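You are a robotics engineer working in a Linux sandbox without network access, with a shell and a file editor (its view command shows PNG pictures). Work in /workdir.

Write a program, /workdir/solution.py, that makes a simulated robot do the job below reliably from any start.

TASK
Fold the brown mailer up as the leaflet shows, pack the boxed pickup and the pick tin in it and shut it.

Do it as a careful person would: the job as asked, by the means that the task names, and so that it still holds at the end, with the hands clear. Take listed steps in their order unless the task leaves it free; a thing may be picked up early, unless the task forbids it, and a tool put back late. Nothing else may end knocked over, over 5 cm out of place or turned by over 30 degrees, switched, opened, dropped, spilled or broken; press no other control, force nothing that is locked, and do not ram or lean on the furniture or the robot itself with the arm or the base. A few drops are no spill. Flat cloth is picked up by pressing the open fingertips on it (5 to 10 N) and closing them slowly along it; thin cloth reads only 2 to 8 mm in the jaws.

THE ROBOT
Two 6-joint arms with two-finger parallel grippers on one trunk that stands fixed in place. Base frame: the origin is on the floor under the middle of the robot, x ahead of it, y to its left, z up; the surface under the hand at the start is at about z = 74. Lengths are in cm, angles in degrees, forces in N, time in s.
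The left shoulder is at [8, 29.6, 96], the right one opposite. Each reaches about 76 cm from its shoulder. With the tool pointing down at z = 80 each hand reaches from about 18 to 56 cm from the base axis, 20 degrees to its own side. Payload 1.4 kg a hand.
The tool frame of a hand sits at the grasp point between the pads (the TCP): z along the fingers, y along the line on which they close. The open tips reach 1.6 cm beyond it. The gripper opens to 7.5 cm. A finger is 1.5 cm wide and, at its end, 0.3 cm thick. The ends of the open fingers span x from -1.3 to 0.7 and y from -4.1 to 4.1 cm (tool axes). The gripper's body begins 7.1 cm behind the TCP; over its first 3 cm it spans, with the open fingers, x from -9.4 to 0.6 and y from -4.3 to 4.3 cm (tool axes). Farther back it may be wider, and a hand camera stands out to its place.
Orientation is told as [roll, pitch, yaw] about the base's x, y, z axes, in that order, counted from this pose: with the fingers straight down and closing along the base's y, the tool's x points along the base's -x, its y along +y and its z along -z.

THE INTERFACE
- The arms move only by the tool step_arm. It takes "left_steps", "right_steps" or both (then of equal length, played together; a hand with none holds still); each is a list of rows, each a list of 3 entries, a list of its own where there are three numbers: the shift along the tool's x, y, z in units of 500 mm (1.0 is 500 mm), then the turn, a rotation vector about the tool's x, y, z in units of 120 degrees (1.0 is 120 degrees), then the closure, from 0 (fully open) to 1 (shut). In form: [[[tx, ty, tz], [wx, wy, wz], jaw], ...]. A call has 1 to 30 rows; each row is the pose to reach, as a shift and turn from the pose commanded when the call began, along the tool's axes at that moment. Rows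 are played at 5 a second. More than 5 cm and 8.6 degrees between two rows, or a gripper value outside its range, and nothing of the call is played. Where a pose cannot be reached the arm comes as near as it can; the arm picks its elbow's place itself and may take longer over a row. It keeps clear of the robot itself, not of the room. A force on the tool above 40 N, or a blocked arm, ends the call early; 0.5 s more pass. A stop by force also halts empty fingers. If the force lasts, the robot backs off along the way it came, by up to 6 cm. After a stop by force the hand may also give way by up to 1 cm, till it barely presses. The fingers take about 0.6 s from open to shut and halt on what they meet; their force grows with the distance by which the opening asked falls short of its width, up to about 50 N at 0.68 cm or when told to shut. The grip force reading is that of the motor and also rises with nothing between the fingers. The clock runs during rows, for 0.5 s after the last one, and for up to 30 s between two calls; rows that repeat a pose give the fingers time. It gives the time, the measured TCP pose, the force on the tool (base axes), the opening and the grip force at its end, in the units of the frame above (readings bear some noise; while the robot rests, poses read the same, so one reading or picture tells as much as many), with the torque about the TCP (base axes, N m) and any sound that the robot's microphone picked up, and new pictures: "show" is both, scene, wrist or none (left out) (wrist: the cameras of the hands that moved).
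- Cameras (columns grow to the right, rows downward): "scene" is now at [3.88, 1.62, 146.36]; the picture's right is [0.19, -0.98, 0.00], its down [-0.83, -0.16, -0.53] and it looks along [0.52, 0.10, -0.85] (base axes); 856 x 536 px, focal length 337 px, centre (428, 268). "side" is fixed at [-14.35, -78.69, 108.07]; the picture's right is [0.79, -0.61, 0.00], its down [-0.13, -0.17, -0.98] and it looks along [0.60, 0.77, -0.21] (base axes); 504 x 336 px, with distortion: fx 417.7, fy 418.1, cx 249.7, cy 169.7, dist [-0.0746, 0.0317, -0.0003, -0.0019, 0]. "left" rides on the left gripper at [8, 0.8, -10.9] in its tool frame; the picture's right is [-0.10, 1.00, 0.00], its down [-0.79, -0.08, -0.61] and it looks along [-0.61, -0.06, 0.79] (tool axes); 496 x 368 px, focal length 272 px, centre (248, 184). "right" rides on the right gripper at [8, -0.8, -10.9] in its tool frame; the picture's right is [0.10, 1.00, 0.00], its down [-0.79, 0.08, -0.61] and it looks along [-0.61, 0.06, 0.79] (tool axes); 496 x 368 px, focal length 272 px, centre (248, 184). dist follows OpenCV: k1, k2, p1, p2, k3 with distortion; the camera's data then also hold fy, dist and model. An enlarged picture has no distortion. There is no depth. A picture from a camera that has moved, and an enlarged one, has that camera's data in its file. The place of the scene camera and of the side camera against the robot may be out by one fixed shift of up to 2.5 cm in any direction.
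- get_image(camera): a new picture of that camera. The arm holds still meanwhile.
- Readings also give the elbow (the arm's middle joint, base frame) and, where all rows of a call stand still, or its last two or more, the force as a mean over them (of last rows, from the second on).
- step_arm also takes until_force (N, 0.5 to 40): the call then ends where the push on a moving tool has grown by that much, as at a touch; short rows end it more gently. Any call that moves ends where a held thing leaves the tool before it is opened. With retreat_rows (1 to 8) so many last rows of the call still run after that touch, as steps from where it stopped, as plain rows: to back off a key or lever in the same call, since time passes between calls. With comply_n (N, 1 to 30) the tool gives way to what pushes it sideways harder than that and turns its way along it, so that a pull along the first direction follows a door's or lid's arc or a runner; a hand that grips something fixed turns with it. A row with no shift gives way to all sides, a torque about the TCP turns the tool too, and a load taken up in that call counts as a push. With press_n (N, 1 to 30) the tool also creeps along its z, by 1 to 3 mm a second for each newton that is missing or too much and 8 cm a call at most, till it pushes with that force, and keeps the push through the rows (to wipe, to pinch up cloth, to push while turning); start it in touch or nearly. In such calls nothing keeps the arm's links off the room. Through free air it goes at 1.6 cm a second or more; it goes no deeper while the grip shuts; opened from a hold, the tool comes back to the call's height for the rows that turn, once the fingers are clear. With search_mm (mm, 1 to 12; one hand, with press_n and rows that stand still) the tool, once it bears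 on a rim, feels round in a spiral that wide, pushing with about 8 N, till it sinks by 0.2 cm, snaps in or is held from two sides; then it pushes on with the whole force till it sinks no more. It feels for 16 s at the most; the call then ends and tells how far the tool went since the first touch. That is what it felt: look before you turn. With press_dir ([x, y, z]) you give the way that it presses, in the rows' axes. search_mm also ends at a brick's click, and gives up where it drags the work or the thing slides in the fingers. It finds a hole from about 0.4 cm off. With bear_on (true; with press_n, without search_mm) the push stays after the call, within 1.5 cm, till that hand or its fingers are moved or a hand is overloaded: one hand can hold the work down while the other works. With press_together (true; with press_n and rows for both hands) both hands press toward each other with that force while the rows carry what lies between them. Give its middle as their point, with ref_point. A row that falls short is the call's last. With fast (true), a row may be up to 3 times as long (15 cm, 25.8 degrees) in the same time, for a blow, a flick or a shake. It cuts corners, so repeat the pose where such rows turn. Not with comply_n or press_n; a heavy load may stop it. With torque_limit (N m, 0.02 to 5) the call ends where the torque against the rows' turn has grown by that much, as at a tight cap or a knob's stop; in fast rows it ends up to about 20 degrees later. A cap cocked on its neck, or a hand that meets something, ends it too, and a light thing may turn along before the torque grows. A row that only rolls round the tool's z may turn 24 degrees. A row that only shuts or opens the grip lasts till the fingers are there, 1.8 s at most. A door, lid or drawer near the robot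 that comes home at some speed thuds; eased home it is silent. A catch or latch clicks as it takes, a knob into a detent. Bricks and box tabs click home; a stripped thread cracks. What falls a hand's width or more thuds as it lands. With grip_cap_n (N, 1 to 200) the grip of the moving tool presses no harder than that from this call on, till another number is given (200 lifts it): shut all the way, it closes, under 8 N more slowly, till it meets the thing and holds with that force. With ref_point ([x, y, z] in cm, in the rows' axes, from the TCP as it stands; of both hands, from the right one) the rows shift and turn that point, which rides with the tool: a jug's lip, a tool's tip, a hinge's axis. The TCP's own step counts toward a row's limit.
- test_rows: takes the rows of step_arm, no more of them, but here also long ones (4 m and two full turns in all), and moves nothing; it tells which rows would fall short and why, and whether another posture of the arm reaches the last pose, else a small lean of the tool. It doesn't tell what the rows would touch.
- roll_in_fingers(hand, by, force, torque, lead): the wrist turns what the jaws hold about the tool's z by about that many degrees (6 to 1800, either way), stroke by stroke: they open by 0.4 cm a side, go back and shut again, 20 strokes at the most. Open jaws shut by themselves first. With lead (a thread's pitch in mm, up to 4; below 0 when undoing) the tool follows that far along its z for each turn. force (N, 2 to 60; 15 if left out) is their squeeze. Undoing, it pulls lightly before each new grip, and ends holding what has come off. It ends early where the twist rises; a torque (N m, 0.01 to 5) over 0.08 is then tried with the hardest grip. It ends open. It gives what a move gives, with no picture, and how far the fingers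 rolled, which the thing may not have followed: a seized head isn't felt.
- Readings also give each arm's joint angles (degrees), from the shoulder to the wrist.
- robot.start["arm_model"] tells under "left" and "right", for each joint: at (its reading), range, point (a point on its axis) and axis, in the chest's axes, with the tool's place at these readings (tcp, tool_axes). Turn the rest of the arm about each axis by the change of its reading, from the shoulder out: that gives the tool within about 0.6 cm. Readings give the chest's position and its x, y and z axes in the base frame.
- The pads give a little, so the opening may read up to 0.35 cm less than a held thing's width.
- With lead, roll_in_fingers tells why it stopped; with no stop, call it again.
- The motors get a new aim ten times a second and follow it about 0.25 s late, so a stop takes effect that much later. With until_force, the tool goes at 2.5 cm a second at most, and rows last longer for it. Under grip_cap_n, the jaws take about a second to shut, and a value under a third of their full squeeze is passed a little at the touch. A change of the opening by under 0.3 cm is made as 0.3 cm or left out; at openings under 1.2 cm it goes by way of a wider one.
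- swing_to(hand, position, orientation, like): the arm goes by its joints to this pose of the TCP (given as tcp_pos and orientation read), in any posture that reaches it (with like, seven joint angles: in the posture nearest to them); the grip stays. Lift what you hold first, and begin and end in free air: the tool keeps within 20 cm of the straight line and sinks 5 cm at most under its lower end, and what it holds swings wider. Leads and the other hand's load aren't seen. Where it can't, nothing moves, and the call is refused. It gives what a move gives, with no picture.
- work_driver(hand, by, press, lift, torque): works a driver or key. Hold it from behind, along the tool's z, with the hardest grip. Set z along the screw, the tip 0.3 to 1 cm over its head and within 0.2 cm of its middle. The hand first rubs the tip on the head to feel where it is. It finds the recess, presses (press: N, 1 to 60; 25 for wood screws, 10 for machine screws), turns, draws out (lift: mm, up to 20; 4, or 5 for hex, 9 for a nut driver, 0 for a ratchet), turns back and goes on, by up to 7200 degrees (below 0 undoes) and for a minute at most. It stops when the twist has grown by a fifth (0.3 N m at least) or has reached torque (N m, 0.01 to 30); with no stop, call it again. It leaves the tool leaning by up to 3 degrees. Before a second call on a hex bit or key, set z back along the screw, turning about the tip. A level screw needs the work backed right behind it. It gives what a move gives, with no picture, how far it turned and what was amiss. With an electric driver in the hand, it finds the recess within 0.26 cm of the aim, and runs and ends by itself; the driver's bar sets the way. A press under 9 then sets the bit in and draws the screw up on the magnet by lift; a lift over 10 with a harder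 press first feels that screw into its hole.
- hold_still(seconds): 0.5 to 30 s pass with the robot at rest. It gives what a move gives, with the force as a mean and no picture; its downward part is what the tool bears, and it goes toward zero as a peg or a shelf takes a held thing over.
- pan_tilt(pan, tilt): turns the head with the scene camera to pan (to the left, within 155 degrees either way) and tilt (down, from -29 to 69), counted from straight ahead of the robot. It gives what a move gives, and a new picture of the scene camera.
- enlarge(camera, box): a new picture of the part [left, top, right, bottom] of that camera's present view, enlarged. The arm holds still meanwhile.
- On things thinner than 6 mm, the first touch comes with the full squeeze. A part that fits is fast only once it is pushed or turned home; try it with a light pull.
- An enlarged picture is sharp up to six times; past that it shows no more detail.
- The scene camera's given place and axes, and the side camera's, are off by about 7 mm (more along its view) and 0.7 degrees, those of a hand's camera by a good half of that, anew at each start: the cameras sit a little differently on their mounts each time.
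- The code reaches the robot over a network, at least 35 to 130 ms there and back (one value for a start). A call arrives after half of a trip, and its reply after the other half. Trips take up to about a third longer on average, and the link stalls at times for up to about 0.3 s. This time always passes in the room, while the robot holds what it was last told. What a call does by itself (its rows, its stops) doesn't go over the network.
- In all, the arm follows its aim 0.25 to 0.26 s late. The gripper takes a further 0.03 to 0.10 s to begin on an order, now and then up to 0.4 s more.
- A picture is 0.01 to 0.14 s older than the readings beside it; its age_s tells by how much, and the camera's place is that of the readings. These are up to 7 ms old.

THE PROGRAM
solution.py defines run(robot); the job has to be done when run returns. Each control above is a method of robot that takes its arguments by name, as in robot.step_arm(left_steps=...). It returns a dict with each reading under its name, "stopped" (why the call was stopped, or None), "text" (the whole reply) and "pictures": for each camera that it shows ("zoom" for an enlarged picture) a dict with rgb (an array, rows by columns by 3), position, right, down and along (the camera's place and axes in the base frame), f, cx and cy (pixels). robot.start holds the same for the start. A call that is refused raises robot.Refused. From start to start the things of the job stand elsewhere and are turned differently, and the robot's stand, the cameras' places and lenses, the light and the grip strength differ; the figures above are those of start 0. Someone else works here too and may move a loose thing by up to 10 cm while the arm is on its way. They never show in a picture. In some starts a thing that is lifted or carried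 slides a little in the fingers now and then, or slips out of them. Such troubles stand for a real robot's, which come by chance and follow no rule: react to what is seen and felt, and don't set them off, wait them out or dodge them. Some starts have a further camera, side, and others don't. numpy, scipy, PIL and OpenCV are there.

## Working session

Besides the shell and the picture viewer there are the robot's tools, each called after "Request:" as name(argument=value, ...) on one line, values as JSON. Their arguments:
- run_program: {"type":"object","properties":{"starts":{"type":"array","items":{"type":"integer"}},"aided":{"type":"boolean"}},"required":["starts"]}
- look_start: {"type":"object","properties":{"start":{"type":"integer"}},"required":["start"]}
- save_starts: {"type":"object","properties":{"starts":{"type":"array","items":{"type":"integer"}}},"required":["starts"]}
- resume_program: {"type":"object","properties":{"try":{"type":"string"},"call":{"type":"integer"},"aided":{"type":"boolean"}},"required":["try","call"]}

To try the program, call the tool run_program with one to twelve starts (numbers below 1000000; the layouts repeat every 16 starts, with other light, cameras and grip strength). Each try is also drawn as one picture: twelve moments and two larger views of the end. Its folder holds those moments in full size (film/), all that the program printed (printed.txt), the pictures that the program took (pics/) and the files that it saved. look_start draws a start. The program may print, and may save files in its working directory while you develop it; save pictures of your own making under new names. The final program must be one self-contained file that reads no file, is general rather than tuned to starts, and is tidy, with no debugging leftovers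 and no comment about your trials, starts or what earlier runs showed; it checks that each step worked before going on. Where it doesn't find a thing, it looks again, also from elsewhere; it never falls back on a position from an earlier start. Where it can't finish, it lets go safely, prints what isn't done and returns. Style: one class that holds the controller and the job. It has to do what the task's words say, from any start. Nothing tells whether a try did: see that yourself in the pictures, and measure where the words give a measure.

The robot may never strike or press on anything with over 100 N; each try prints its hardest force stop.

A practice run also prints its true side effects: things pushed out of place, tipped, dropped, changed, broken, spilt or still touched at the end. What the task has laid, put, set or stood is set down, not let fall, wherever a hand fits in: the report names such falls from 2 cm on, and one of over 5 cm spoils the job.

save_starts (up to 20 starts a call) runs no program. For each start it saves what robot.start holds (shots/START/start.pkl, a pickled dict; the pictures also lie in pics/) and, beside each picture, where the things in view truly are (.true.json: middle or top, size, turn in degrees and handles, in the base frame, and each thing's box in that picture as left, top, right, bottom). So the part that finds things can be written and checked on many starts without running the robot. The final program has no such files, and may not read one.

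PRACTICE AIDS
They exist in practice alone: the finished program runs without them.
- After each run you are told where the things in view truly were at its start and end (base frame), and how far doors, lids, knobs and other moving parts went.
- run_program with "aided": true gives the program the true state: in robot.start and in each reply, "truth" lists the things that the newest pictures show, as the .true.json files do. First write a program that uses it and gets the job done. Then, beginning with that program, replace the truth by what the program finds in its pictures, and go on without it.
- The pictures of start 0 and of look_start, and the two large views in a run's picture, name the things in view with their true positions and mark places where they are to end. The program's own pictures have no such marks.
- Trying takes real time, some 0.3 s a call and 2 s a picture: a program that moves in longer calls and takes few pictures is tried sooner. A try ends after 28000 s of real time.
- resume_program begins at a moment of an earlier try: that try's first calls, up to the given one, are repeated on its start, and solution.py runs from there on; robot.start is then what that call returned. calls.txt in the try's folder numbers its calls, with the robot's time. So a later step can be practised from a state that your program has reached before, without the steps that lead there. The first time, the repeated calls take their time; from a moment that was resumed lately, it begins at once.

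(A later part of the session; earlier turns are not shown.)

```bash
cd /workdir && ls && ls src && wc -l src/* && cat src/00_head.py src/10_motion.py
```

```text
__pycache__
dev
old
pics
runs
shots
solution.py
src
start0
00_head.py
10_motion.py
20_fit.py
25_find.py
27_look.py
30_setup.py
40_fold.py
50_pack.py
60_close.py
70_job.py
90_run.py
  397 src/00_head.py
  126 src/10_motion.py
  173 src/20_fit.py
  103 src/25_find.py
  126 src/27_look.py
  145 src/30_setup.py
  351 src/40_fold.py
  121 src/50_pack.py
  105 src/60_close.py
   78 src/70_job.py
    4 src/90_run.py
 1729 total
"""Fold the brown mailer, pack the boxed pickup and the pick tin in it, and shut it.

Lengths are in cm and angles in degrees. The mailer's frame has its origin on the table under the
middle of the floor panel, X to the right, Y toward the lid and Z up.
"""
import re
from collections import namedtuple
from contextlib import suppress

import cv2
import numpy as np
from scipy.optimize import least_squares
from scipy.spatial.transform import Rotation

RIGHT, LEFT = 1, -1
NAME = {RIGHT: 'right', LEFT: 'left'}
TABLE = 74.0
UP = np.array([0.0, 0.0, 1.0])
FINGERS_DOWN = np.diag([-1.0, 1.0, -1.0])
TIP = np.array([0.1, 0.0, 1.6])
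PALM = np.array([0.7, 0.0, -6.0])  # the edge between the fingers
CAMERA = np.array([8.0, 0.0, -12.5])  # from the fingertips
WRIST = np.array([-4.3, 0.0, -19.0])
DECK_EDGE = 18.5  # the nearest that a hand's camera may come, for the robot's own body
OPEN = 7.5
CELL = 0.5
MAP = np.stack(np.meshgrid(np.arange(0, 95, CELL), np.arange(-75, 75, CELL), TABLE, indexing='ij'), -1)[:, :, 0]
CARD = 0.3
CARRY = 2.6  # how high over the table an item is carried
FRONT_UP, EAR_IN = 55, 75  # angles from which on these count as folded
HINGE = np.array([0.0, 5.64, 7.05])  # the lid's, when the walls stand

# Stages of rolling a side: the angles of its three creases, where the fingertip bears on the inner wall,
# the hand's lean and its opening. While the fingertip draws away from the creases, the top one bends.
ROLL = ((6, 5, 20, 4.8, 52, 0), (15, 10, 27, 4.6, 55, 0), (30, 12, 30, 4.5, 60, 2), (45, 14, 30, 4.5, 62, 5),
        (60, 15, 30, 4.5, 62, 7.5), (75, 16, 30, 4.5, 58, 7.5), (89, 20, 30, 4.6, 50, 7.5), (90, 35, 32, 4.8, 42, 7.5),
        (90, 50, 33, 5, 35, 7.5), (90, 65, 34, 5.1, 30, 7.5), (90, 80, 38, 5.1, 22, 7), (90, 88, 46, 5, 8, 5.3),
        (90, 92, 58, 4.8, -5, 4))

# Where the hands look at the flat blank from: the fingertips' place (ahead, aside, up) and grip()'s angles.
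SIGHTS = (((2, 17, 12), 90, 0, 0), ((2, 15, 11), 90, 20, 45), ((-2, 15, 11), 130, 35, 0), ((-5, 14, 12), 175, 30, 0),
          ((6, 16, 9), 90, 15, 10), ((0, 14, 13), 90, 50, 10), ((-2, 15, 12), 170, 25, -40))
PANS = (0, 30, -30)  # where the head looks for the mailer
WIDE = (40, 40, 25, 15, 8, 4, 3, 3)  # how many pixels away a fit seeks edges, round by round

# Each hand's item: its name, its size (a round one has no length), the rim of it that pictures lose, the height
# of the fingertips on it, how much nearer than its middle they take it, and where they put it in the mailer.
Item = namedtuple('Item', 'name length width height rim grip_height nearer berth')
ITEM = {RIGHT: Item('pick tin', 0, 5.4, 1.7, 0.13, 0.55, 0, (3.2, -0.1)),
        LEFT: Item('boxed pickup', 9, 5, 2.7, 0.2, 1.2, 0.5, (-3.2, -0.2))}

# What a step needs of the mailer's place: how far ahead that may be (least, best, most) and, in the mailer's
# frame and for the right hand, points that the table has to bear, points that nothing tall may stand on,
# and how far out the hands come as low as the items.
Site = namedtuple('Site', 'ahead borne clear low')
AHEAD, FLOOR = (38.5, 39.5, 41), [(9, -5), (-9, -5)]
FOR_LID = Site((28.5, 32.5, 38.5), [(5, -9.5), (18.5, 0), (-22.5, 0)],
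               [(-14, 22), (-7, 31), (0, 31), (7, 31), *[(x, 28) for x in range(10, 36, 5)]],
               [(32, 20), (26, 27), (-34, 1)])
FOR_BACK = Site(AHEAD, [(-22.5, 0), (15, 0)], [(x, 17) for x in range(10, 36, 5)], [(-34, -1), (-34, 3)])
FOR_EARS = Site(AHEAD, FLOOR, [(x, min(x, 20)) for x in range(15, 36, 5)], [(26, 20), (21, -12)])
FOR_SIDE = Site(AHEAD, [*FLOOR, (25.5, 0)], [(x, 9) for x in range(-35, 36, 5)], [(33, -2), (33, 5)])
FOR_BOX = Site(AHEAD, FLOOR, [(x, 14) for x in range(-35, 36, 5)], [(0, -15)])

# A waypoint of the fingertips: speed is in cm a row, force is what the hand is to push with there, by that part.
Way = namedtuple('Way', 'point axes gap speed force part', defaults=(0.0, 3.0, (0, 0, 0), TIP))


def vec(*values):
    return np.array(values, float)


def unit(v):
    return v / (np.linalg.norm(v, axis=-1, keepdims=True) + 1e-12)


def turn(v):
    return cv2.Rodrigues(np.radians(np.asarray(v, float)))[0]


def turn_of(matrix):
    return np.degrees(Rotation.from_matrix(matrix).as_rotvec())


def sin(a):
    return np.sin(np.radians(a))


def cos(a):
    return np.cos(np.radians(a))


def atan2(y, x):
    return np.degrees(np.arctan2(y, x))


def wrap(a):
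    return (a + 180) % 360 - 180


def shifted(way, shift, **changes):
    return way._replace(point=way.point + shift, **changes)


def offset(place, other):
    """How far one place (x, y, yaw) lies from another."""
    return np.r_[(place - other)[:2], wrap(place[2] - other[2])]


def tool(fin=90, back=0, side=0):
    """Fingers down with their broad part toward the heading fin; the wrist then leans away from
    that heading by back, and to the right of it by side."""
    return turn([0, 0, fin]) @ turn([side, 0, 0]) @ turn([0, -back, 0]) @ FINGERS_DOWN


def backward(axes):
    """The lean that tool() calls back."""
    return atan2(-axes[2, 0], -axes[2, 2])


def grip(hand, fin=90, back=0, side=0):
    """tool() as told for the right hand, mirrored for the left one."""
    return tool(fin, back, side) if hand == RIGHT else tool(180 - fin, back, -side)


SQUARE = turn([0, 0, -90])  # the mailer's axes when its lid points away from the robot

# The arm: base turn, upper arm, forearm and wrist link (from the vertical), wrist swing and roll.
UPPER_ARM, FOREARM, WRIST_LINK = 26.4, 25.23, 7.38
WRIST_TO_TCP = vec(4.34, 0, 16.67)
STIFFNESS = vec(250, 300, 220, 15, 14, 9)  # N m a radian
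JOINT_STEPS = np.eye(6) + np.pad(np.triu(np.ones((3, 3)), 1), (1, 2))  # how each motor changes those angles


def shoulder(hand):
    return vec(6, -30 * hand, 96)


def joints_of(hand, position, axes):
    """The joint angles for a TCP pose, and how many degrees they keep from the nearest limit."""
    wrist = position - axes @ WRIST_TO_TCP - shoulder(hand)
    heading = atan2(wrist[1], wrist[0])
    local = turn([0, 0, -heading]) @ axes
    link = atan2(local[0, 2], local[2, 2]) % 360
    swing = -np.degrees(np.arcsin(np.clip(local[1, 2], -1, 1)))
    roll = atan2(local[1, 0], local[1, 1])
    out = np.hypot(wrist[0], wrist[1]) - 2 - WRIST_LINK * sin(link)
    up = wrist[2] - WRIST_LINK * cos(link)
    bend = (out ** 2 + up ** 2 - UPPER_ARM ** 2 - FOREARM ** 2) / (2 * UPPER_ARM * FOREARM)
    elbow = np.degrees(np.arccos(np.clip(bend, -1, 1)))
    upper = atan2(out, up) - atan2(FOREARM * sin(elbow), UPPER_ARM + FOREARM * cos(elbow))
    slack = min(elbow - 12 - 100 * max(bend - 1, 0), 161 - elbow, 88 - abs(link - upper - elbow - 13.75),
                88 - abs(swing), 118 - abs(roll), upper + 88)
    return vec(heading, upper, upper + elbow, link, swing, roll), slack


def pose_of(hand, q):
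    out = 2 + UPPER_ARM * sin(q[1]) + FOREARM * sin(q[2]) + WRIST_LINK * sin(q[3])
    up = UPPER_ARM * cos(q[1]) + FOREARM * cos(q[2]) + WRIST_LINK * cos(q[3])
    axes = turn([0, 0, q[0]]) @ turn([0, q[3], 0]) @ turn([q[4], 0, 0]) @ turn([0, 0, q[5]])
    return shoulder(hand) + vec(out * cos(q[0]), out * sin(q[0]), up) + axes @ WRIST_TO_TCP, axes


def turned_by(hand, position, axes, change):
    """A TCP pose after the motors have turned by change."""
    q, _ = joints_of(hand, position, axes)
    before, after = pose_of(hand, q), pose_of(hand, q + change @ JOINT_STEPS)
    return position + after[0] - before[0], after[1] @ before[1].T @ axes


def pushing(hand, position, axes, force, part):
    """The command that makes the soft joints push with force when the hand is held at this pose."""
    if not np.any(force):
        return position, axes
    nudged = [turned_by(hand, position, axes, step) for step in np.degrees(1e-4) * np.eye(6)]
    torques = np.array([p - position + (a - axes) @ part for p, a in nudged]) / 1e-4 @ force / 100
    return turned_by(hand, position, axes, np.degrees(torques / STIFFNESS))


def within_reach(hand, position, axes):
    """A pose, leaned about the fingertips if a joint would come to its limit."""
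    tip = position + axes @ TIP

    def slack(option):
        return joints_of(hand, tip - option @ TIP, option)[1]

    for _ in range(22):
        if slack(axes) > 2.5:
            break
        axes = max((turn(step) @ axes for step in np.vstack([np.eye(3), -np.eye(3)])), key=slack)
    return tip - axes @ TIP, axes


def room(hand, points, axes):
    """The least margin, in degrees of a joint, that an arm keeps with its fingertips at these points."""
    behind = min(-5, (axes @ CAMERA)[0], (axes @ WRIST)[0] - 2)
    return min(min(joints_of(hand, point - axes @ TIP, axes)[1], 5 * (point[0] + behind - DECK_EDGE))
               for point in points)


def easiest(hand, points, options):
    """The first of these tool axes that leaves the arm room at all points, or else the roomiest."""
    return max(options, key=lambda axes: min(room(hand, points, axes), 15))


def clearance(axes, gap):
    """How far the lowest corner of the fingertips lies below their middle."""
    return 0.6 * abs(axes[2, 0]) + (gap / 2 + 0.3) * abs(axes[2, 1])


def blank_panels():
    """The flat blank: for each panel its parent, a point of its crease, the way that it extends
    from there, and its convex outline, which begins and ends on the crease."""
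    def both_halves(points):
        return points + [(-x, y) for x, y in reversed(points)]

    panels = {
        'floor': (None, (0, 0), (0, 1), both_halves([(9.33, -5.64), (9.33, 5.64)])),
        'front': ('floor', (0, -5.64), (0, -1), both_halves([(9, -5.64), (9, -12.45)])),
        'back': ('floor', (0, 5.64), (0, 1), both_halves([(9, 5.64), (9, 12.54)])),
        'lid': ('back', (0, 12.54), (0, 1), both_halves([(8.2, 12.54), (8.2, 23.53)])),
        'tuck': ('lid', (0, 23.53), (0, 1), both_halves(
            [(7.7, 23.53), (7.7, 27.65), (7.5, 28.5), (7.1, 29.1), (6.5, 29.5), (5.7, 29.65)]))}
    ear = [(9, 5.8), (14.05, 5.8), (14.05, 10.7), (11.6, 12.03), (9, 12.24)]
    wing = [(8.2, 12.7), (10.2, 13.3), (11.4, 14.1), (12.2, 14.9), (14.05, 17.3), (14.05, 20.6), (8.2, 22.8)]
    for s in (RIGHT, LEFT):
        for name, parent, outline in (
                ('front ear', 'front', [(x, -y) for x, y in ear]),
                ('back ear', 'back', ear),
                ('wing', 'lid', wing),
                ('outer', 'floor', [(9.33, -5.72), (16.23, -5.72), (16.23, 5.72), (9.33, 5.72)]),
                ('top', ('outer', s), [(16.23, -5.28), (16.92, -5.28), (16.92, 5.28), (16.23, 5.28)]),
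                ('inner', ('top', s), [(16.92, -5.28), (23.58, -5.02), (23.58, 5.02), (16.92, 5.28)])):
            panels[name, s] = (parent, (s * outline[0][0], 0), (s, 0), [(s * x, y) for x, y in outline])
    return panels


def outline_samples(panels, step=0.45):
    """Points along the panels' edges: the panel, the point and the edge's outward normal."""
    owners, points, normals = [], [], []
    for index, (*_, outline) in enumerate(panels.values()):
        corners = np.array(outline, float)
        for a, b in zip(corners, np.roll(corners, -1, 0)):
            normal = unit(vec(b[1] - a[1], a[0] - b[0]))
            normal *= np.sign(normal @ (a - corners.mean(0)))
            count = max(1, int(np.linalg.norm(b - a) / step))
            for share in (np.arange(count) + 0.5) / count:
                x, y = a + (b - a) * share
                on_notch = y < -12.4 and abs(x) < 1.3
                on_tab = abs(x) > 23.5 and 1.8 < abs(y) < 4.1
                if not (on_notch or on_tab):
                    owners.append(index)
                    points.append((x, y, 0))
                    normals.append((*normal, 0))
    return np.array(owners), np.array(points), np.array(normals)


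PANELS = blank_panels()
MIDDLE = vec(0, 4.6, 0)  # of the smallest circle round the flat blank
INDEX = {name: i for i, name in enumerate(PANELS)}
EARS = [(ear, side) for ear in ('front ear', 'back ear') for side in NAME]
PARENT = [INDEX.get(panel[0]) for panel in PANELS.values()]
CREASE = np.array([(*panel[1], 0) for panel in PANELS.values()], float)
CREASE_AXIS = np.cross([(*panel[2], 0) for panel in PANELS.values()], UP)
OUTLINE = [np.array([(x, y, 0) for x, y in panel[3]], float) for panel in PANELS.values()]
EDGE_OWNER, EDGE_POINT, EDGE_NORMAL = outline_samples(PANELS)
CARRIED_BY = np.eye(len(PANELS), dtype=bool)
for _child, _parent in enumerate(PARENT[1:], 1):
    CARRIED_BY[_child] |= CARRIED_BY[_parent]


def shape_of(blank):
    """Each panel's rotation and shift from flat coordinates, for blank = (x, y, yaw, creases...)."""
    turns, shifts = [turn([0, 0, blank[2]])], [vec(blank[0], blank[1], TABLE + CARD / 2)]
    for i, parent in enumerate(PARENT[1:], 1):
        turns.append(turns[parent] @ turn(CREASE_AXIS[i] * blank[2 + i]))
        shifts.append(shifts[parent] + (turns[parent] - turns[i]) @ CREASE[i])
    return np.array(turns), np.array(shifts)


def panel_hits(shape, eye, points):
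    """For rays from eye through points: the nearest panel met, and where (1 is at the point)."""
    nearest, panel = np.full(len(points), np.inf), np.full(len(points), -1)
    for i, (axes, shift) in enumerate(zip(*shape)):
        start, rays = (eye - shift) @ axes, (points - eye) @ axes
        reach = -start[2] / np.where(np.abs(rays[:, 2]) < 1e-9, 1e-9, rays[:, 2])
        hit = start[:2] + reach[:, None] * rays[:, :2]
        corners = OUTLINE[i][:, :2]
        along = np.roll(corners, -1, 0) - corners
        cross = along[:, 0] * (hit[:, 1:] - corners[:, 1]) - along[:, 1] * (hit[:, :1] - corners[:, 0])
        better = ((cross > 0).all(1) | (cross < 0).all(1)) & (reach > 0) & (reach < nearest)
        nearest[better], panel[better] = reach[better], i
    return panel, nearest


def project(view, points):
    local = (np.asarray(points, float) - view['eye']) @ view['axes']
    return view['centre'] + view['f'] * local[..., :2] / np.maximum(local[..., 2:], 0.1)


def unproject(view, pixels, height):
    """Where the rays through pixels meet the level that lies height over the table."""
    flat = (np.asarray(pixels, float) - view['centre']) / view['f']
    rays = np.concatenate([flat, np.ones_like(flat[..., :1])], -1) @ view['axes'].T
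    return view['eye'] + rays * (TABLE + height - view['eye'][2]) / np.minimum(rays[..., 2:], -1e-3)


def cells_of(points):
    """Base coordinates as pixels of the map."""
    return (np.asarray(points)[..., 1::-1] - MAP[0, 0, 1::-1]) / CELL + 0.5


def value_at(field, points):
    """A map's values at points; off the map, a low one."""
    return np.nan_to_num(sample(field, cells_of(np.atleast_2d(points))[None])[0], nan=-9)


def laid_out(points, hand, place):
    """Points that are told as for a Site, in base coordinates."""
    return place[:2] + np.multiply(points, (hand, 1)) @ SQUARE[:2, :2].T


def filled(outlines, size=MAP.shape[:2]):
    """A mask of the convex hulls of these groups of pixels."""
    mask = np.zeros(size, np.uint8)
    for pixels in outlines:
        eighths = np.round(8 * np.clip(pixels - 0.5, -4e3, 4e3)).astype(np.int32)
        cv2.fillConvexPoly(mask, cv2.convexHull(eighths), 1, shift=3)
    return mask > 0


def distance_to(mask):
    """How far each cell of the map lies from a mask; inside it, below zero."""
    outside, inside = (cv2.distanceTransform(m.astype(np.uint8), cv2.DIST_L2, 5) for m in (~mask, mask))
    return np.clip((outside - inside) * CELL, -99, 99)


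def patches(mask):
    """The pixels of each connected part of a mask, the largest first."""
    count, labels, stats, _ = cv2.connectedComponentsWithStats(mask.astype(np.uint8))
    return [np.argwhere(labels == i)[:, ::-1] + 0.5 for i in 1 + np.argsort(-stats[1:count, cv2.CC_STAT_AREA])[:20]]


def sample(image, pixels):
    pixels = np.clip(pixels - 0.5, -9, 9999).astype(np.float32)
    return cv2.remap(image, pixels[..., 0], pixels[..., 1], cv2.INTER_LINEAR,
                     borderMode=cv2.BORDER_CONSTANT, borderValue=(np.nan,) * 4)


# The estimate: each arm's errors (joint zeros, their slopes, its stand, its camera's mount), the
# scene camera's error, and the blank's place and crease angles.
ARM_SPREAD = np.r_[0.7, 1.5, 1.5, 4, 2.5, 3.5, [0.4] * 6, 0.9, 0.9, 0.9, 0.6, 0.8, 0.5, [0.5] * 3, [0.45] * 3]
ARM = {RIGHT: slice(0, 24), LEFT: slice(24, 48)}
SCENE = slice(48, 54)
BLANK = slice(54, 56 + len(PANELS))
PLACE = np.arange(54, 57)
WORK_MIDDLE = vec(36, 0, 80)


def true_pose(hand, position, axes, errors):
    """Where a hand truly is when it reads this pose: its joints' zeros are off and its wrist sags."""
    q, _ = joints_of(hand, position, axes)
    middle = vec(45 * hand, 45, 140, 170, 0, 0)
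    change = errors[:6] + errors[6:12] * np.radians(q - middle)
    change[3] += 0.5 * sin(q[3])
    change[4] += 0.3 * sin(q[4]) * cos(q[3])
    position, axes = turned_by(hand, position, axes, change)
    stand = turn(errors[15:18])
    return WORK_MIDDLE + stand @ (position - WORK_MIDDLE) + errors[12:15], stand @ axes


class Upset(Exception):
    """A step has gone wrong; a fresh look and another try may mend it."""


class Unfinished(Exception):
    """The job can't be finished; it carries what isn't done."""


class MailerJob:
    """The controller and the job."""

    def __init__(self, robot):
        self.robot = robot
        self.reading = dict(robot.start)
        self.command = {hand: self.read_pose(hand) for hand in NAME}
        self.gap = {hand: self.reading[NAME[hand] + '_width'] for hand in NAME}
        spread = np.r_[ARM_SPREAD, ARM_SPREAD, [1.5] * 3, [0.7] * 3, 5, 5, 10, [0.2] * (len(PANELS) - 1)]
        self.state, self.doubt = np.zeros(len(spread)), np.diag(spread ** 2)
        self.scene = robot.start['pictures']['scene']
        self.support = self.clearing = None  # maps: how far inside the table's edge, how far from the leaflet
        self.lead = RIGHT  # the hand that raises the walls
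        self.carrying = {}  # for a hand with an item, the waypoint where it took that
        self.unsure = set()  # creases that have to be measured anew
        self.locked = set()  # sides whose tabs have clicked
        self.clicks = 0
        self.front_creased = False

    # ------------------------------------------------------------------ moving

    def call(self, control, **arguments):
        try:
            reply = getattr(self.robot, control)(**arguments)
        except self.robot.Refused as refusal:
            raise Upset(f'{control} was refused: {refusal}') from refusal
        self.reading.update(reply)
        self.clicks += ' '.join(re.findall('heard:.*', reply['text'])).count('click')
        return reply

    def read_pose(self, hand):
        angles = self.reading[NAME[hand] + '_orientation']
        axes = Rotation.from_euler('xyz', angles, degrees=True).as_matrix() @ FINGERS_DOWN
        return vec(*self.reading[NAME[hand] + '_tcp_pos']), axes

    def width(self, hand):
        return self.reading[NAME[hand] + '_width']

    def force(self, hand):
        return np.linalg.norm(self.reading[NAME[hand] + '_wrist_force'])

    def frame(self):
        x, y, yaw = self.state[BLANK][:3]
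        return vec(x, y, TABLE), turn([0, 0, yaw])

    def here(self, hand):
        """The waypoint at which a hand truly is."""
        position, axes = true_pose(hand, *self.read_pose(hand), self.state[ARM[hand]])
        return Way(position + axes @ TIP, axes, self.gap[hand])

    def tip(self, hand):
        """The point between a hand's fingertips and the tool's axes, in the mailer's frame."""
        here, (origin, frame) = self.here(hand), self.frame()
        return (here.point - origin) @ frame, frame.T @ here.axes

    def at(self, point, axes, gap=0.0, speed=3.0, force=(0, 0, 0)):
        """A waypoint that is told in the mailer's frame."""
        origin, frame = self.frame()
        return Way(origin + frame @ point, frame @ axes, gap, speed, frame @ force)

    def aim(self, hand, point, axes):
        """The pose to command so that the fingertips truly come to point."""
        wanted = point - axes @ TIP
        position, turned = wanted, axes
        for _ in range(4):
            got, got_axes = true_pose(hand, position, turned, self.state[ARM[hand]])
            position, turned = position + wanted - got, axes @ got_axes.T @ turned
        return position, turned

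    @staticmethod
    def rows_between(start, end, speed):
        """Evenly spaced rows of (position, axes, gap) that take the fingertips along a straight line."""
        tips = [position + axes @ TIP for position, axes, _ in (start, end)]
        twist = turn_of(start[1].T @ end[1])
        count = int(max(np.linalg.norm(tips[1] - tips[0]) / speed, np.linalg.norm(twist) / min(8, 3 + 2 * speed))) + 1
        rows = []
        for share in np.arange(1, count + 1) / count:
            axes = start[1] @ turn(twist * share)
            tip, gap = tips[0] + (tips[1] - tips[0]) * share, start[2] + (end[2] - start[2]) * share
            rows.append((tip - axes @ TIP, axes, gap))
        return rows

    def rows_to(self, hand, waypoints):
        rows = [(*self.command[hand], self.gap[hand])]
        for point, axes, gap, speed, force, part in waypoints:
            end = within_reach(hand, *pushing(hand, *self.aim(hand, point, axes), force, part))
            for *pose, opening in self.rows_between(rows[-1], (*end, gap), speed):
                rows += self.rows_between(rows[-1], (*within_reach(hand, *pose), opening), speed)
        return rows[1:]

    def play(self, rows, **options):
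        """One call of step_arm. Returns the rows that are left, why it stopped and the hands that fell short."""
        count = min(30, max(map(len, rows.values())))
        parts = {hand: (path + path[-1:] * count)[:count] for hand, path in rows.items()}
        steps = {NAME[hand] + '_steps': [
            [((position - self.command[hand][0]) @ self.command[hand][1] / 50).tolist(),
             (turn_of(self.command[hand][1].T @ axes) / 120).tolist(), float(np.clip(1 - gap / OPEN, 0, 1))]
            for position, axes, gap in part] for hand, part in parts.items()}
        reply = self.call('step_arm', **steps, **options)
        stop = reply['stopped'] or ''
        short = {hand: int(row) for hand in parts
                 for row in re.findall(NAME[hand] + r' hand .*?\(row (\d+).*?short by', reply['text'])}
        count = min([count, *short.values(), *map(int, re.findall(r'row (\d+)', stop)[:1])])
        for hand, part in parts.items():
            self.command[hand], self.gap[hand] = part[count - 1][:2], part[count - 1][2]
        return {hand: path[count:] for hand, path in rows.items() if path[count:]}, stop, short

    def move(self, paths, **options):
        """Take each hand through its waypoints, both hands at once. Card that slips from between the
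        fingers, or a few rows that fall short, are no reason to give up."""
        rows = {hand: self.rows_to(hand, waypoints) for hand, waypoints in paths.items()}
        mishaps = 0
        while rows:
            rows, stop, short = self.play(rows, **options)
            for hand in NAME if stop else short:
                ahead = [(*self.command[hand], self.gap[hand])] * bool(stop) + rows.get(hand, [])
                self.command[hand] = self.read_pose(hand)
                if ahead:
                    rows[hand] = self.rows_between((*self.command[hand], self.gap[hand]), ahead[0], 2.5) + ahead[1:]
            mishaps += bool(stop or short)
            if mishaps > 6 or stop and (self.carrying or 'held thing' not in stop):
                raise Upset(stop or 'a pose is out of reach')

    def go(self, hand, *waypoints, **options):
        self.move({hand: waypoints}, **options)

    def shut(self, hand, way, force):
        """Close the jaws at a waypoint until they rest, which takes a while on card that gives."""
        for _ in range(6):
            before = self.width(hand)
            self.go(hand, *[way._replace(gap=0)] * 3, grip_cap_n=force)
            if before - self.width(hand) < 0.15 or self.width(hand) < CARD + 0.1:
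                break

    def wait(self, seconds):
        self.call('hold_still', seconds=seconds)

    def settle(self, hand):
        """Wait until a hand has stopped swinging on its soft wrist."""
        for _ in range(8):
            before = self.read_pose(hand)[0]
            self.wait(0.5)
            if np.linalg.norm(self.read_pose(hand)[0] - before) < 0.04:
                break
```

```bash
cd /workdir && cat src/20_fit.py src/25_find.py src/27_look.py
```

```text
    # ------------------------------------------------------------------ seeing

    def view_of(self, picture, hand=None):
        """A picture with its camera as told; hand names the arm that carries the camera."""
        logs = np.log(cv2.GaussianBlur(picture['rgb'].astype(np.float32) + 6, (0, 0), 0.7))
        told = vec(*picture['position']), np.stack([picture[k] for k in ('right', 'down', 'along')], 1)
        view = {'rgb': picture['rgb'], 'logs': logs, 'f': picture['f'], 'centre': vec(picture['cx'], picture['cy']),
                'told': told, 'hand': hand, 'read': hand and self.read_pose(hand)}
        view['eye'], view['axes'] = self.camera_of(view, self.state)
        return view

    @staticmethod
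    def camera_of(view, state):
        eye, axes = view['told']
        if view['hand'] is None:
            return eye + state[SCENE][:3], turn(state[SCENE][3:]) @ axes
        errors, (position, tool_axes) = state[ARM[view['hand']]], view['read']
        true_position, true_axes = true_pose(view['hand'], position, tool_axes, errors)
        return (true_position + true_axes @ ((eye - position) @ tool_axes + errors[18:21]),
                true_axes @ turn(errors[21:24]) @ tool_axes.T @ axes)

    def wrist_view(self, hand):
        self.settle(hand)
        return self.view_of(self.call('get_image', camera=NAME[hand])['pictures'][NAME[hand]], hand)

    def scene_view(self, points=None):
        """The scene camera's picture, enlarged round points if there are any."""
        if points is None:
            self.scene = self.call('get_image', camera='scene')['pictures']['scene']
            return self.view_of(self.scene)
        pixels = project(self.view_of(self.scene), points)
        size = vec(*self.scene['rgb'].shape[1::-1])
        half = size / 2 * np.clip((np.ptp(pixels, axis=0) / size).max() * 1.15, 1 / 6, 1)
        middle = np.clip((pixels.min(0) + pixels.max(0)) / 2, half, size - half)
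        box = [int(v) for v in np.r_[middle - half, middle + half]]
        return self.view_of(self.call('enlarge', camera='scene', box=box)['pictures']['zoom'])

    def corners(self):
        return np.vstack(self.outlines(self.state[BLANK]))

    @staticmethod
    def visible_edges(view, shape):
        """The edge points that a view should show: panel, point, pixel, outward normal in the picture,
        and whether more card lies beyond them."""
        turns, shifts = shape[0][EDGE_OWNER], shape[1][EDGE_OWNER]
        points = np.einsum('nij,nj->ni', turns, EDGE_POINT) + shifts
        outward, faces = np.einsum('nij,nj->ni', turns, EDGE_NORMAL), turns[:, :, 2]
        distance = np.linalg.norm(points - view['eye'], axis=1)
        sight = unit(points - view['eye'])
        across = unit(np.cross(sight, np.cross(faces, outward)))
        across *= np.sign((across * outward).sum(1))[:, None]
        points = points + faces * np.sign((across * faces).sum(1))[:, None] * CARD / 2
        pixels = project(view, points)
        normals = unit(project(view, points + 0.01 * across) - pixels)
        along = unit(project(view, points + 0.01 * np.cross(faces, outward)) - pixels)
        normals = unit(normals - along * (normals * along).sum(1)[:, None])
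        inside, _ = panel_hits(shape, view['eye'], points - 0.45 * across)
        beyond, reach = panel_hits(shape, view['eye'], points + 0.3 * across)
        behind = (reach - 1) * distance
        parallel = np.abs((shape[0][beyond, :, 2] * faces).sum(1)) > 0.9
        hidden = (beyond >= 0) & ((behind < -0.6) | (parallel & (behind < 1.0)))
        size = view['rgb'].shape[1::-1]
        keep = ((inside == EDGE_OWNER) & ~hidden & ((pixels > 2) & (pixels < vec(*size) - 2)).all(1)
                & ((points - view['eye']) @ view['axes'][:, 2] > 3))
        return EDGE_OWNER[keep], points[keep], pixels[keep], normals[keep], beyond[keep] >= 0

    @staticmethod
    def edge_strength(view, pixels, normals, on_card, reach):
        """How much the picture looks like a card's edge at offsets along each normal."""
        offsets = np.arange(-reach - 4, reach + 4.1, 0.5)
        strip = sample(view['logs'], pixels[:, None] + offsets[None, :, None] * normals[:, None])
        blue, brown, light = strip[..., 2], strip[..., 0] - strip[..., 2], strip[..., 0]
        lit = (light[:, :-16] > 4.25) & (light[:, 16:] > 4.25)
        on_table = np.where(brown[:, :-16] - brown[:, 16:] > 0.22, blue[:, 10:-6] - blue[:, 6:-10], 0)
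        all_brown = np.minimum(brown[:, :-16], brown[:, 16:]) > 0.45
        shaded = np.where(all_brown, np.abs(light[:, 10:-6] - light[:, 6:-10]), 0)
        return offsets[8:-8], np.nan_to_num(np.where(on_card[:, None], shaded, on_table) * lit)

    def edge_equations(self, view, blank, reach):
        """For each edge point found: its miss in pixels, and the miss's derivatives by the camera's
        shift and turn and by the blank's numbers. Also which points were to be seen and found."""
        shape = shape_of(blank)
        owners, points, pixels, normals, on_card = self.visible_edges(view, shape)
        if not len(owners):
            return np.zeros(0), np.zeros((0, 6 + len(blank))), on_card, on_card
        offsets, strength = self.edge_strength(view, pixels, normals, on_card, reach)
        best = (strength * np.exp(-0.5 * (offsets / reach) ** 2)).argmax(1)
        rows, peak = np.arange(len(best)), np.clip(best, 1, len(offsets) - 2)
        before, top, after = strength[rows, peak - 1], strength[rows, peak], strength[rows, peak + 1]
        found = (best == peak) & (top > np.where(on_card, 0.07, 0.1))
        miss = offsets[peak] + 0.25 * np.clip((before - after) / np.minimum(before - 2 * top + after, -1e-6), -2, 2)
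        local = (points - view['eye']) @ view['axes']
        slope = np.c_[normals, -(normals * local[:, :2]).sum(1) / local[:, 2]] * view['f'] / local[:, 2:]
        slope = slope @ view['axes'].T
        hinges = np.einsum('nij,nj->ni', shape[0], CREASE) + shape[1]
        axes = np.einsum('nij,nj->ni', shape[0], CREASE_AXIS)
        axes[0] = UP
        by_angle = (np.cross(points[:, None] - hinges, slope[:, None]) * axes).sum(2) * CARRIED_BY[owners]
        by_camera = np.c_[-slope, -np.radians(np.cross(points - view['eye'], slope))]
        return miss[found], np.c_[by_camera, slope[:, :2], np.radians(by_angle)][found], on_card, found

    def fit(self, view, reaches=(12, 8, 5, 3, 3)):
        """Fit the blank's edges to a view and, if they match, update the whole estimate by it.
        Returns the share of the edges against the table that matched."""
        eye, axes = self.camera_of(view, self.state)
        blank = self.state[BLANK].copy()
        link = np.zeros((6 + len(blank), len(self.state)))
        link[6:, BLANK] = np.eye(len(blank))
        for i in range(len(self.state))[ARM.get(view['hand'], SCENE)]:
            nudged = self.camera_of(view, self.state + 0.01 * (np.arange(len(self.state)) == i))
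            link[:6, i] = np.r_[nudged[0] - eye, turn_of(nudged[1] @ axes.T)] / 0.01
        play = np.r_[[0.12] * 3, [0.25] * 3] if view['hand'] else np.full(6, 0.02)
        prior = link @ self.doubt @ link.T + np.diag(np.r_[play, np.full(len(blank), 0.02)] ** 2)
        prior_weight, change = np.linalg.inv(prior), np.zeros(len(prior))
        for reach in reaches:
            view['eye'], view['axes'] = eye + change[:3], turn(change[3:6]) @ axes
            miss, slopes, on_card, found = self.edge_equations(view, blank + change[6:], reach)
            noise = max(reach / 6, 0.6) * np.where(on_card[found], 2.5, 1)
            step = np.zeros_like(change)
            for _ in range(4):
                weights = 0.15 / (noise ** 2 + (miss - slopes @ step) ** 2)
                weight = prior_weight + slopes.T @ (weights[:, None] * slopes)
                step = np.linalg.solve(weight, slopes.T @ (weights * miss) - prior_weight @ change)
            change += step
        view['eye'], view['axes'] = eye + change[:3], turn(change[3:6]) @ axes
        matched = (~on_card[found] & (np.abs(miss - slopes @ step) < 1.5)).sum()
        share = matched / max((~on_card).sum(), 1)
        view['surprise'] = change @ prior_weight @ change
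        if matched < 30 or share < 0.2 or view['surprise'] > 90:
            view['eye'], view['axes'] = eye, axes
            return 0.0
        gain = self.doubt @ link.T @ prior_weight
        self.state += gain @ change
        self.doubt -= gain @ (prior - np.linalg.inv(weight)) @ gain.T
        return share

    def loosen(self, entries, spreads):
        """Forget what was known of these entries of the estimate, beyond their values."""
        self.doubt[entries, :] = self.doubt[:, entries] = 0
        self.doubt[entries, entries] = np.square(spreads)

    def fit_fingertips(self, view):
        """Learn a camera's mount from where its open fingertips lie in a view."""
        hand, entries = view['hand'], np.arange(len(self.state))[ARM[view['hand']]][18:]
        position, axes = view['read']
        eye, camera = (view['told'][0] - position) @ axes, axes.T @ view['told'][1]
        tips = vec([0.5, -self.width(hand) / 2 - 0.15, 1.63], [0.5, self.width(hand) / 2 + 0.15, 1.63])

        def expected(mount):
            return project(dict(view, eye=eye + mount[:3], axes=turn(mount[3:]) @ camera), tips).ravel()

        seen = []
        for u, v in expected(np.zeros(6)).reshape(2, 2).astype(int):
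            patch = view['rgb'][v - 28:v + 28, u - 28:u + 28].max(2).astype(np.float32)
            patch = cv2.resize(patch, None, fx=4, fy=4, interpolation=cv2.INTER_CUBIC)
            dark, light = np.percentile(patch, [3, 70])
            labels = cv2.connectedComponents((patch < 0.6 * dark + 0.4 * light).astype(np.uint8))[1]
            rows, columns = np.where(labels == np.bincount(labels[-1][labels[-1] > 0], minlength=2).argmax())
            if light < 100 or not len(rows) or rows.min() < 4 or np.ptp(columns[rows < rows.min() + 8]) > 32:
                return False
            seen += [(columns[rows < rows.min() + 8].mean() + 0.5) / 4 + u - 28, rows.min() / 4 + v - 28]
        miss = seen - expected(self.state[entries])
        link = np.zeros((4, len(self.state)))
        link[:, entries] = np.stack([expected(self.state[entries] + step) - expected(self.state[entries])
                                     for step in 0.01 * np.eye(6)], 1) / 0.01
        weight = np.linalg.inv(link @ self.doubt @ link.T + 0.7 ** 2 * np.eye(4))
        if miss @ weight @ miss > 25:
            return False
        gain = self.doubt @ link.T @ weight
        self.state += gain @ miss
        self.doubt -= gain @ link @ self.doubt
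        return True

    # ------------------------------------------------------------------ finding

    @staticmethod
    def colours(view):
        """Masks of a view by colour, which is counted from the table's: table, card and each hand's item."""
        near = sample(view['logs'], project(view, MAP[50:130:2, 50:250:2])).reshape(-1, 3)
        near = near[np.isfinite(near[:, 2])] if np.isfinite(near[:, 2]).sum() > 20 else view['logs'].reshape(-1, 3)
        low, high = np.percentile(near[:, 2], [70, 90])
        table = np.median(near[(near[:, 2] >= low) & (near[:, 2] <= high)], 0)
        red, green, blue = np.moveaxis(view['logs'] - table, 2, 0)
        warm = red - blue > np.interp(green, (-2.4, -1.4, -0.7), (1.2, 0.55, 0.22))
        return {'table': (np.abs(red - blue) < 0.16) & (green > -0.6),
                'card': warm & (red - green < 0.3 + 0.3 * (red - blue)),
                'black': (green < -1.6) & (red - green < 0.05),
                RIGHT: red - green > np.interp(red - blue, (0.25, 0.5, 0.9, 3), (0.25, 0.38, 0.67, 1.4)),
                LEFT: (red - green < -0.2) & (green < -0.4)}

    @staticmethod
    def on_map(view, mask):
        return np.nan_to_num(sample(mask.astype(np.float32), project(view, MAP)))

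    @staticmethod
    def outlines(blank):
        return [outline @ axes.T + shift for outline, axes, shift in zip(OUTLINE, *shape_of(blank))]

    def silhouette(self, view, blank):
        """The cells of the map that the mailer hides from a camera."""
        return filled([cells_of(unproject(view, project(view, points), 0)) for points in self.outlines(blank)])

    def find_mailer(self, view, twists, reach):
        """The place, within reach of the present one, where the mailer's silhouette suits a view
        best, and how well (1 at the most)."""
        colours = self.colours(view)
        seen = self.on_map(view, colours['card']) - self.on_map(view, colours['table'])
        margin, best = int(reach / CELL), (-np.inf, None)
        seen = np.pad(seen, margin)
        for twist in twists:
            blank = self.state[BLANK].copy()
            blank[2] += twist
            away = distance_to(self.silhouette(view, blank))
            inside, around = (away < 0) & (away > -4), (away > 0) & (away < 3)
            template = (inside / inside.sum() - around / around.sum()).astype(np.float32) / 2
            scores = cv2.matchTemplate(seen, template, cv2.TM_CCORR)
            shift = (vec(*np.unravel_index(scores.argmax(), scores.shape)) - margin) * CELL
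            if scores.max() > best[0]:
                best = scores.max(), vec(*blank[:2] + shift, wrap(blank[2]))
        return best[1], best[0]

    def map_table(self, view):
        """Learn how far each cell lies inside the table's edge and from the leaflet, which is known by its drawings."""
        colours = self.colours(view)
        arms = np.zeros(view['rgb'].shape[:2], np.uint8)
        for hand in NAME:
            position, axes = self.read_pose(hand)
            elbow, wrist = vec(*self.reading[NAME[hand] + '_elbow']), position - axes @ WRIST_TO_TCP
            for point in (*np.linspace(shoulder(hand), elbow, 8), *np.linspace(elbow, wrist, 8)):
                depth = max((point - view['eye']) @ view['axes'][:, 2], 10)
                cv2.circle(arms, project(view, point).astype(int).tolist(), int(8 * view['f'] / depth), 1, -1)
        bare = distance_to(self.on_map(view, colours['table'] & (arms == 0)) > 0.5) < -0.6
        table = filled([np.vstack([part for part in patches(bare) if len(part) * CELL ** 2 > 150])])
        self.support = 0.6 - distance_to(table)
        elsewhere = (self.support > 3) & (distance_to(self.silhouette(view, self.state[BLANK])) > 2)
        brown = patches((self.on_map(view, colours['card']) > 0.5) & elsewhere)
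        from_drawings = distance_to(filled([part for part in brown if len(part) * CELL ** 2 > 15]))
        ink = cv2.morphologyEx(view['logs'][..., 1], cv2.MORPH_BLACKHAT, np.ones((5, 5))) > 0.09
        leaflet = (from_drawings < 1.6) | (self.on_map(view, ink) > 0.5) & elsewhere & (from_drawings < 8)
        self.clearing = distance_to(distance_to(leaflet) < 8) + 6

    @staticmethod
    def item_corners(item, place):
        """The points that bound an item's coloured part when it lies at place = (x, y, yaw, height)."""
        if item.length:
            points = [(x * item.length / 2, y * item.width / 2, z)
                      for x in (1, -1) for y in (1, -1) for z in (0, item.height)]
        else:
            points = [(0.46 * item.width * cos(a), 0.46 * item.width * sin(a), item.height) for a in range(0, 360, 15)]
        return points @ turn([0, 0, place[2]]).T + (place[0], place[1], TABLE + place[3])

    def find_item(self, hand, view):
        """Where a hand's item lies in a view, as (x, y, yaw, height); None if it isn't seen whole.
        From near by, its size in the picture tells how far the hand's height is off."""
        item, colours = ITEM[hand], self.colours(view)
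        mask = colours[hand] | colours['black'] & (hand == LEFT)
        mask = cv2.morphologyEx(mask.astype(np.uint8), cv2.MORPH_CLOSE, np.ones((5, 5)))
        parts = [part for part in patches(mask) if colours[hand][tuple(part.astype(int).T[::-1])].mean() > 0.3]
        directions = np.stack([cos(np.arange(0, 360, 10)), sin(np.arange(0, 360, 10))])
        for pixels in parts[:3]:
            middle = unproject(view, pixels.mean(0), 0.7 * item.height)
            scale = np.linalg.norm(middle - view['eye']) / view['f']

            def misses(place):
                expected = project(view, self.item_corners(item, place))
                beyond = ((expected @ directions).max(0) - (pixels @ directions).max(0) - 0.5) * scale
                if scale < 0.11:
                    return np.r_[beyond - item.rim, 0.02 * place[3]]
                return np.r_[beyond - np.clip(np.median(beyond), -0.1, 2 * scale), 10 * place[3]]

            best = min((least_squares(misses, (*middle[:2], yaw, 0), x_scale=(1, 1, 10, 1), loss='soft_l1', f_scale=0.1)
                        for yaw in (0, 60, 120)), key=lambda result: result.cost)
            if np.abs(best.fun).mean() < 0.4 and abs(best.x[3]) < 3.5:
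                return best.x
        return None

    def expect(self, angles, spread=8):
        """Take these creases to have come to these angles, more or less."""
        entries = [BLANK.start + 2 + INDEX[panel] for panel in angles]
        self.state[entries] = list(angles.values())
        self.loosen(entries, [spread] * len(entries))
        self.unsure |= set(angles)

    def mailer_view(self):
        corners = self.corners()
        return self.scene_view(np.vstack([corners - (4, 4, 0), corners + (4, 4, 0)]))

    def glance(self):
        """Check in mid step that the mailer lies where it lay, and note how it has crept."""
        view = self.mailer_view()
        if self.find_mailer(view, range(-30, 31, 5), 12)[1] > self.find_mailer(view, (-3, 0, 3), 2)[1] + 0.06:
            raise Upset('the mailer has moved')
        self.loosen(PLACE, (0.5, 0.5, 1.5))
        self.fit(view)

    def follow_mailer(self):
        """Find the mailer's place anew, farther afield if need be; returns the view that showed it."""
        view = self.mailer_view()
        place, score = self.find_mailer(view, range(-30, 31, 3), 14)
        if score < 0.45 or np.linalg.norm((place - self.state[PLACE])[:2]) > 4:
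            self.state[PLACE], _ = self.find_mailer(self.scene_view(), range(0, 360, 5), 20)
            view = self.mailer_view()
            place, _ = self.find_mailer(view, range(-9, 10, 3), 4)
        self.state[PLACE] = place
        self.loosen(PLACE, (0.7, 0.7, 2))
        return view

    def raised(self, hand, panel, angle):
        """How far a flap that a hand has just pried stays up."""
        self.expect({panel: angle})
        self.find_angles([self.wrist_view(hand), self.mailer_view()], [panel])
        return self.angle(panel)

    def study(self, view):
        """Add to a view what likeness() needs: at half size, the area that each pixel counts for the
        card (or against it, where the table shows); and the picture's slopes."""
        colours = self.colours(view)
        pixels = np.stack(np.mgrid[1:view['rgb'].shape[0]:2, 1:view['rgb'].shape[1]:2][::-1], -1)
        cells = cells_of(unproject(view, pixels, 0))
        plain = np.nan_to_num(np.minimum(sample(self.support, cells), sample(self.clearing, cells))) > 0
        area = (2 * np.linalg.norm(self.frame()[0] - view['eye']) / view['f']) ** 2
        view['card'] = area * (1.0 * (colours['card'][1::2, 1::2] & plain) - colours['table'][1::2, 1::2])
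        slopes = [cv2.Sobel(view['logs'][..., c], cv2.CV_32F, 1 - along, along) / 8 for c in (0, 2) for along in (0, 1)]
        known = cv2.blur((colours['card'] | colours['table']).astype(np.float32), (9, 9)) > 0.6
        view['slopes'] = np.where(known[..., None], np.stack(slopes, -1), np.nan).astype(np.float32)
        return view

    def likeness(self, views, blank):
        """How well a shape of the mailer explains the views, by its silhouette and its edges."""
        total, shape, outlines = 0.0, shape_of(blank), self.outlines(blank)
        offsets = np.arange(-3, 3.1)
        for view in views:
            total += view['card'][filled([project(view, points) / 2 for points in outlines], view['card'].shape)].sum()
            _, _, pixels, normals, _ = self.visible_edges(view, shape)
            if len(pixels):
                slopes = sample(view['slopes'], pixels[:, None] + offsets[:, None] * normals[:, None])
                slopes = slopes.reshape(len(pixels), -1, 2, 2)
                across = np.linalg.norm((slopes * normals[:, None, None]).sum(3), axis=2)
                total += 0.6 * np.nansum((np.minimum(across / 0.06, 1) * (1 - (offsets / 5) ** 2)).max(1) - 0.4)
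        return total

    def find_angles(self, views, panels):
        """Try angles for these panels, and places for the whole; keep the likeliest and fit them to each view."""
        views = [self.study(view) for view in views]
        blank, expected = self.state[BLANK].copy(), self.state[BLANK].copy()
        loose = sorted(2 + INDEX[panel] for panel in panels)

        def merit(trial):
            return self.likeness(views, trial) - np.sqrt(np.abs(trial - expected)[3:] + 4).sum()

        def improve(entries, options):
            trials = np.tile(blank, (len(options) + 1, 1))
            trials[1:, entries] = options
            blank[:] = max(trials, key=merit)

        for side in NAME:
            entries = [2 + INDEX[part, side] for part in ('outer', 'top', 'inner')]
            if entries[0] in loose:
                improve(entries, [(outer, fold / 3, fold * 2 / 3)
                                  for outer in range(0, 91, 15) for fold in range(0, 160, 20)])
        if {'lid', 'tuck'} <= set(panels):
            improve([2 + INDEX['lid'], 2 + INDEX['tuck']],
                    [(lid, tuck) for lid in range(0, 91, 10) for tuck in range(60, 106, 15)])
        for panel in sorted(panels, key=INDEX.get):
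            improve([2 + INDEX[panel]], np.arange(-48 if panel in EARS else -6, 115, 6)[:, None])
        for step in (3, 1.5):
            for i in (0, 1, 2, *loose):
                improve([i], blank[i] + vec(-2, -1, 1, 2)[:, None] * step * (0.1, 0.1, 0.3, 1)[min(i, 3)])
        self.state[BLANK] = blank
        self.loosen(BLANK.start + np.array(loose, int), [3] * len(loose))
        return [self.fit(view) for view in views]

    def measure(self):
        """Park the hands and measure the mailer's place and creases; tells if the scene camera bears them out."""
        self.park()
        view = self.follow_mailer()
        if self.angle('back') > 5:
            self.unsure |= {'front', 'back', 'lid'}
        for hand in self.locked:
            self.unsure -= {'front', 'back', ('outer', hand), ('top', hand), ('inner', hand)}
        panels, self.unsure = self.unsure, set()
        return self.find_angles([view, *(self.wrist_view(hand) for hand in NAME)], panels)[0] > 0

    def seek_mailer(self, pan):
        """Turn the head and search the whole table for the mailer; returns how well the best place suits."""
        self.stand_back()
        self.scene = self.call('pan_tilt', pan=pan, tilt=62)['pictures']['scene']
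        self.state[PLACE] = 38, 0, 0
        self.state[PLACE], score = self.find_mailer(self.view_of(self.scene), range(0, 360, 5), 36)
        return score

    def look(self):
        """Measure the mailer; if it doesn't look as it should, seek it afresh."""
        if self.measure():
            return
        for pan in PANS:
            self.seek_mailer(pan)
            self.unsure = set(PANELS) - {'floor'}
            if self.measure():
                return
        raise Unfinished('the mailer was not found again')
```

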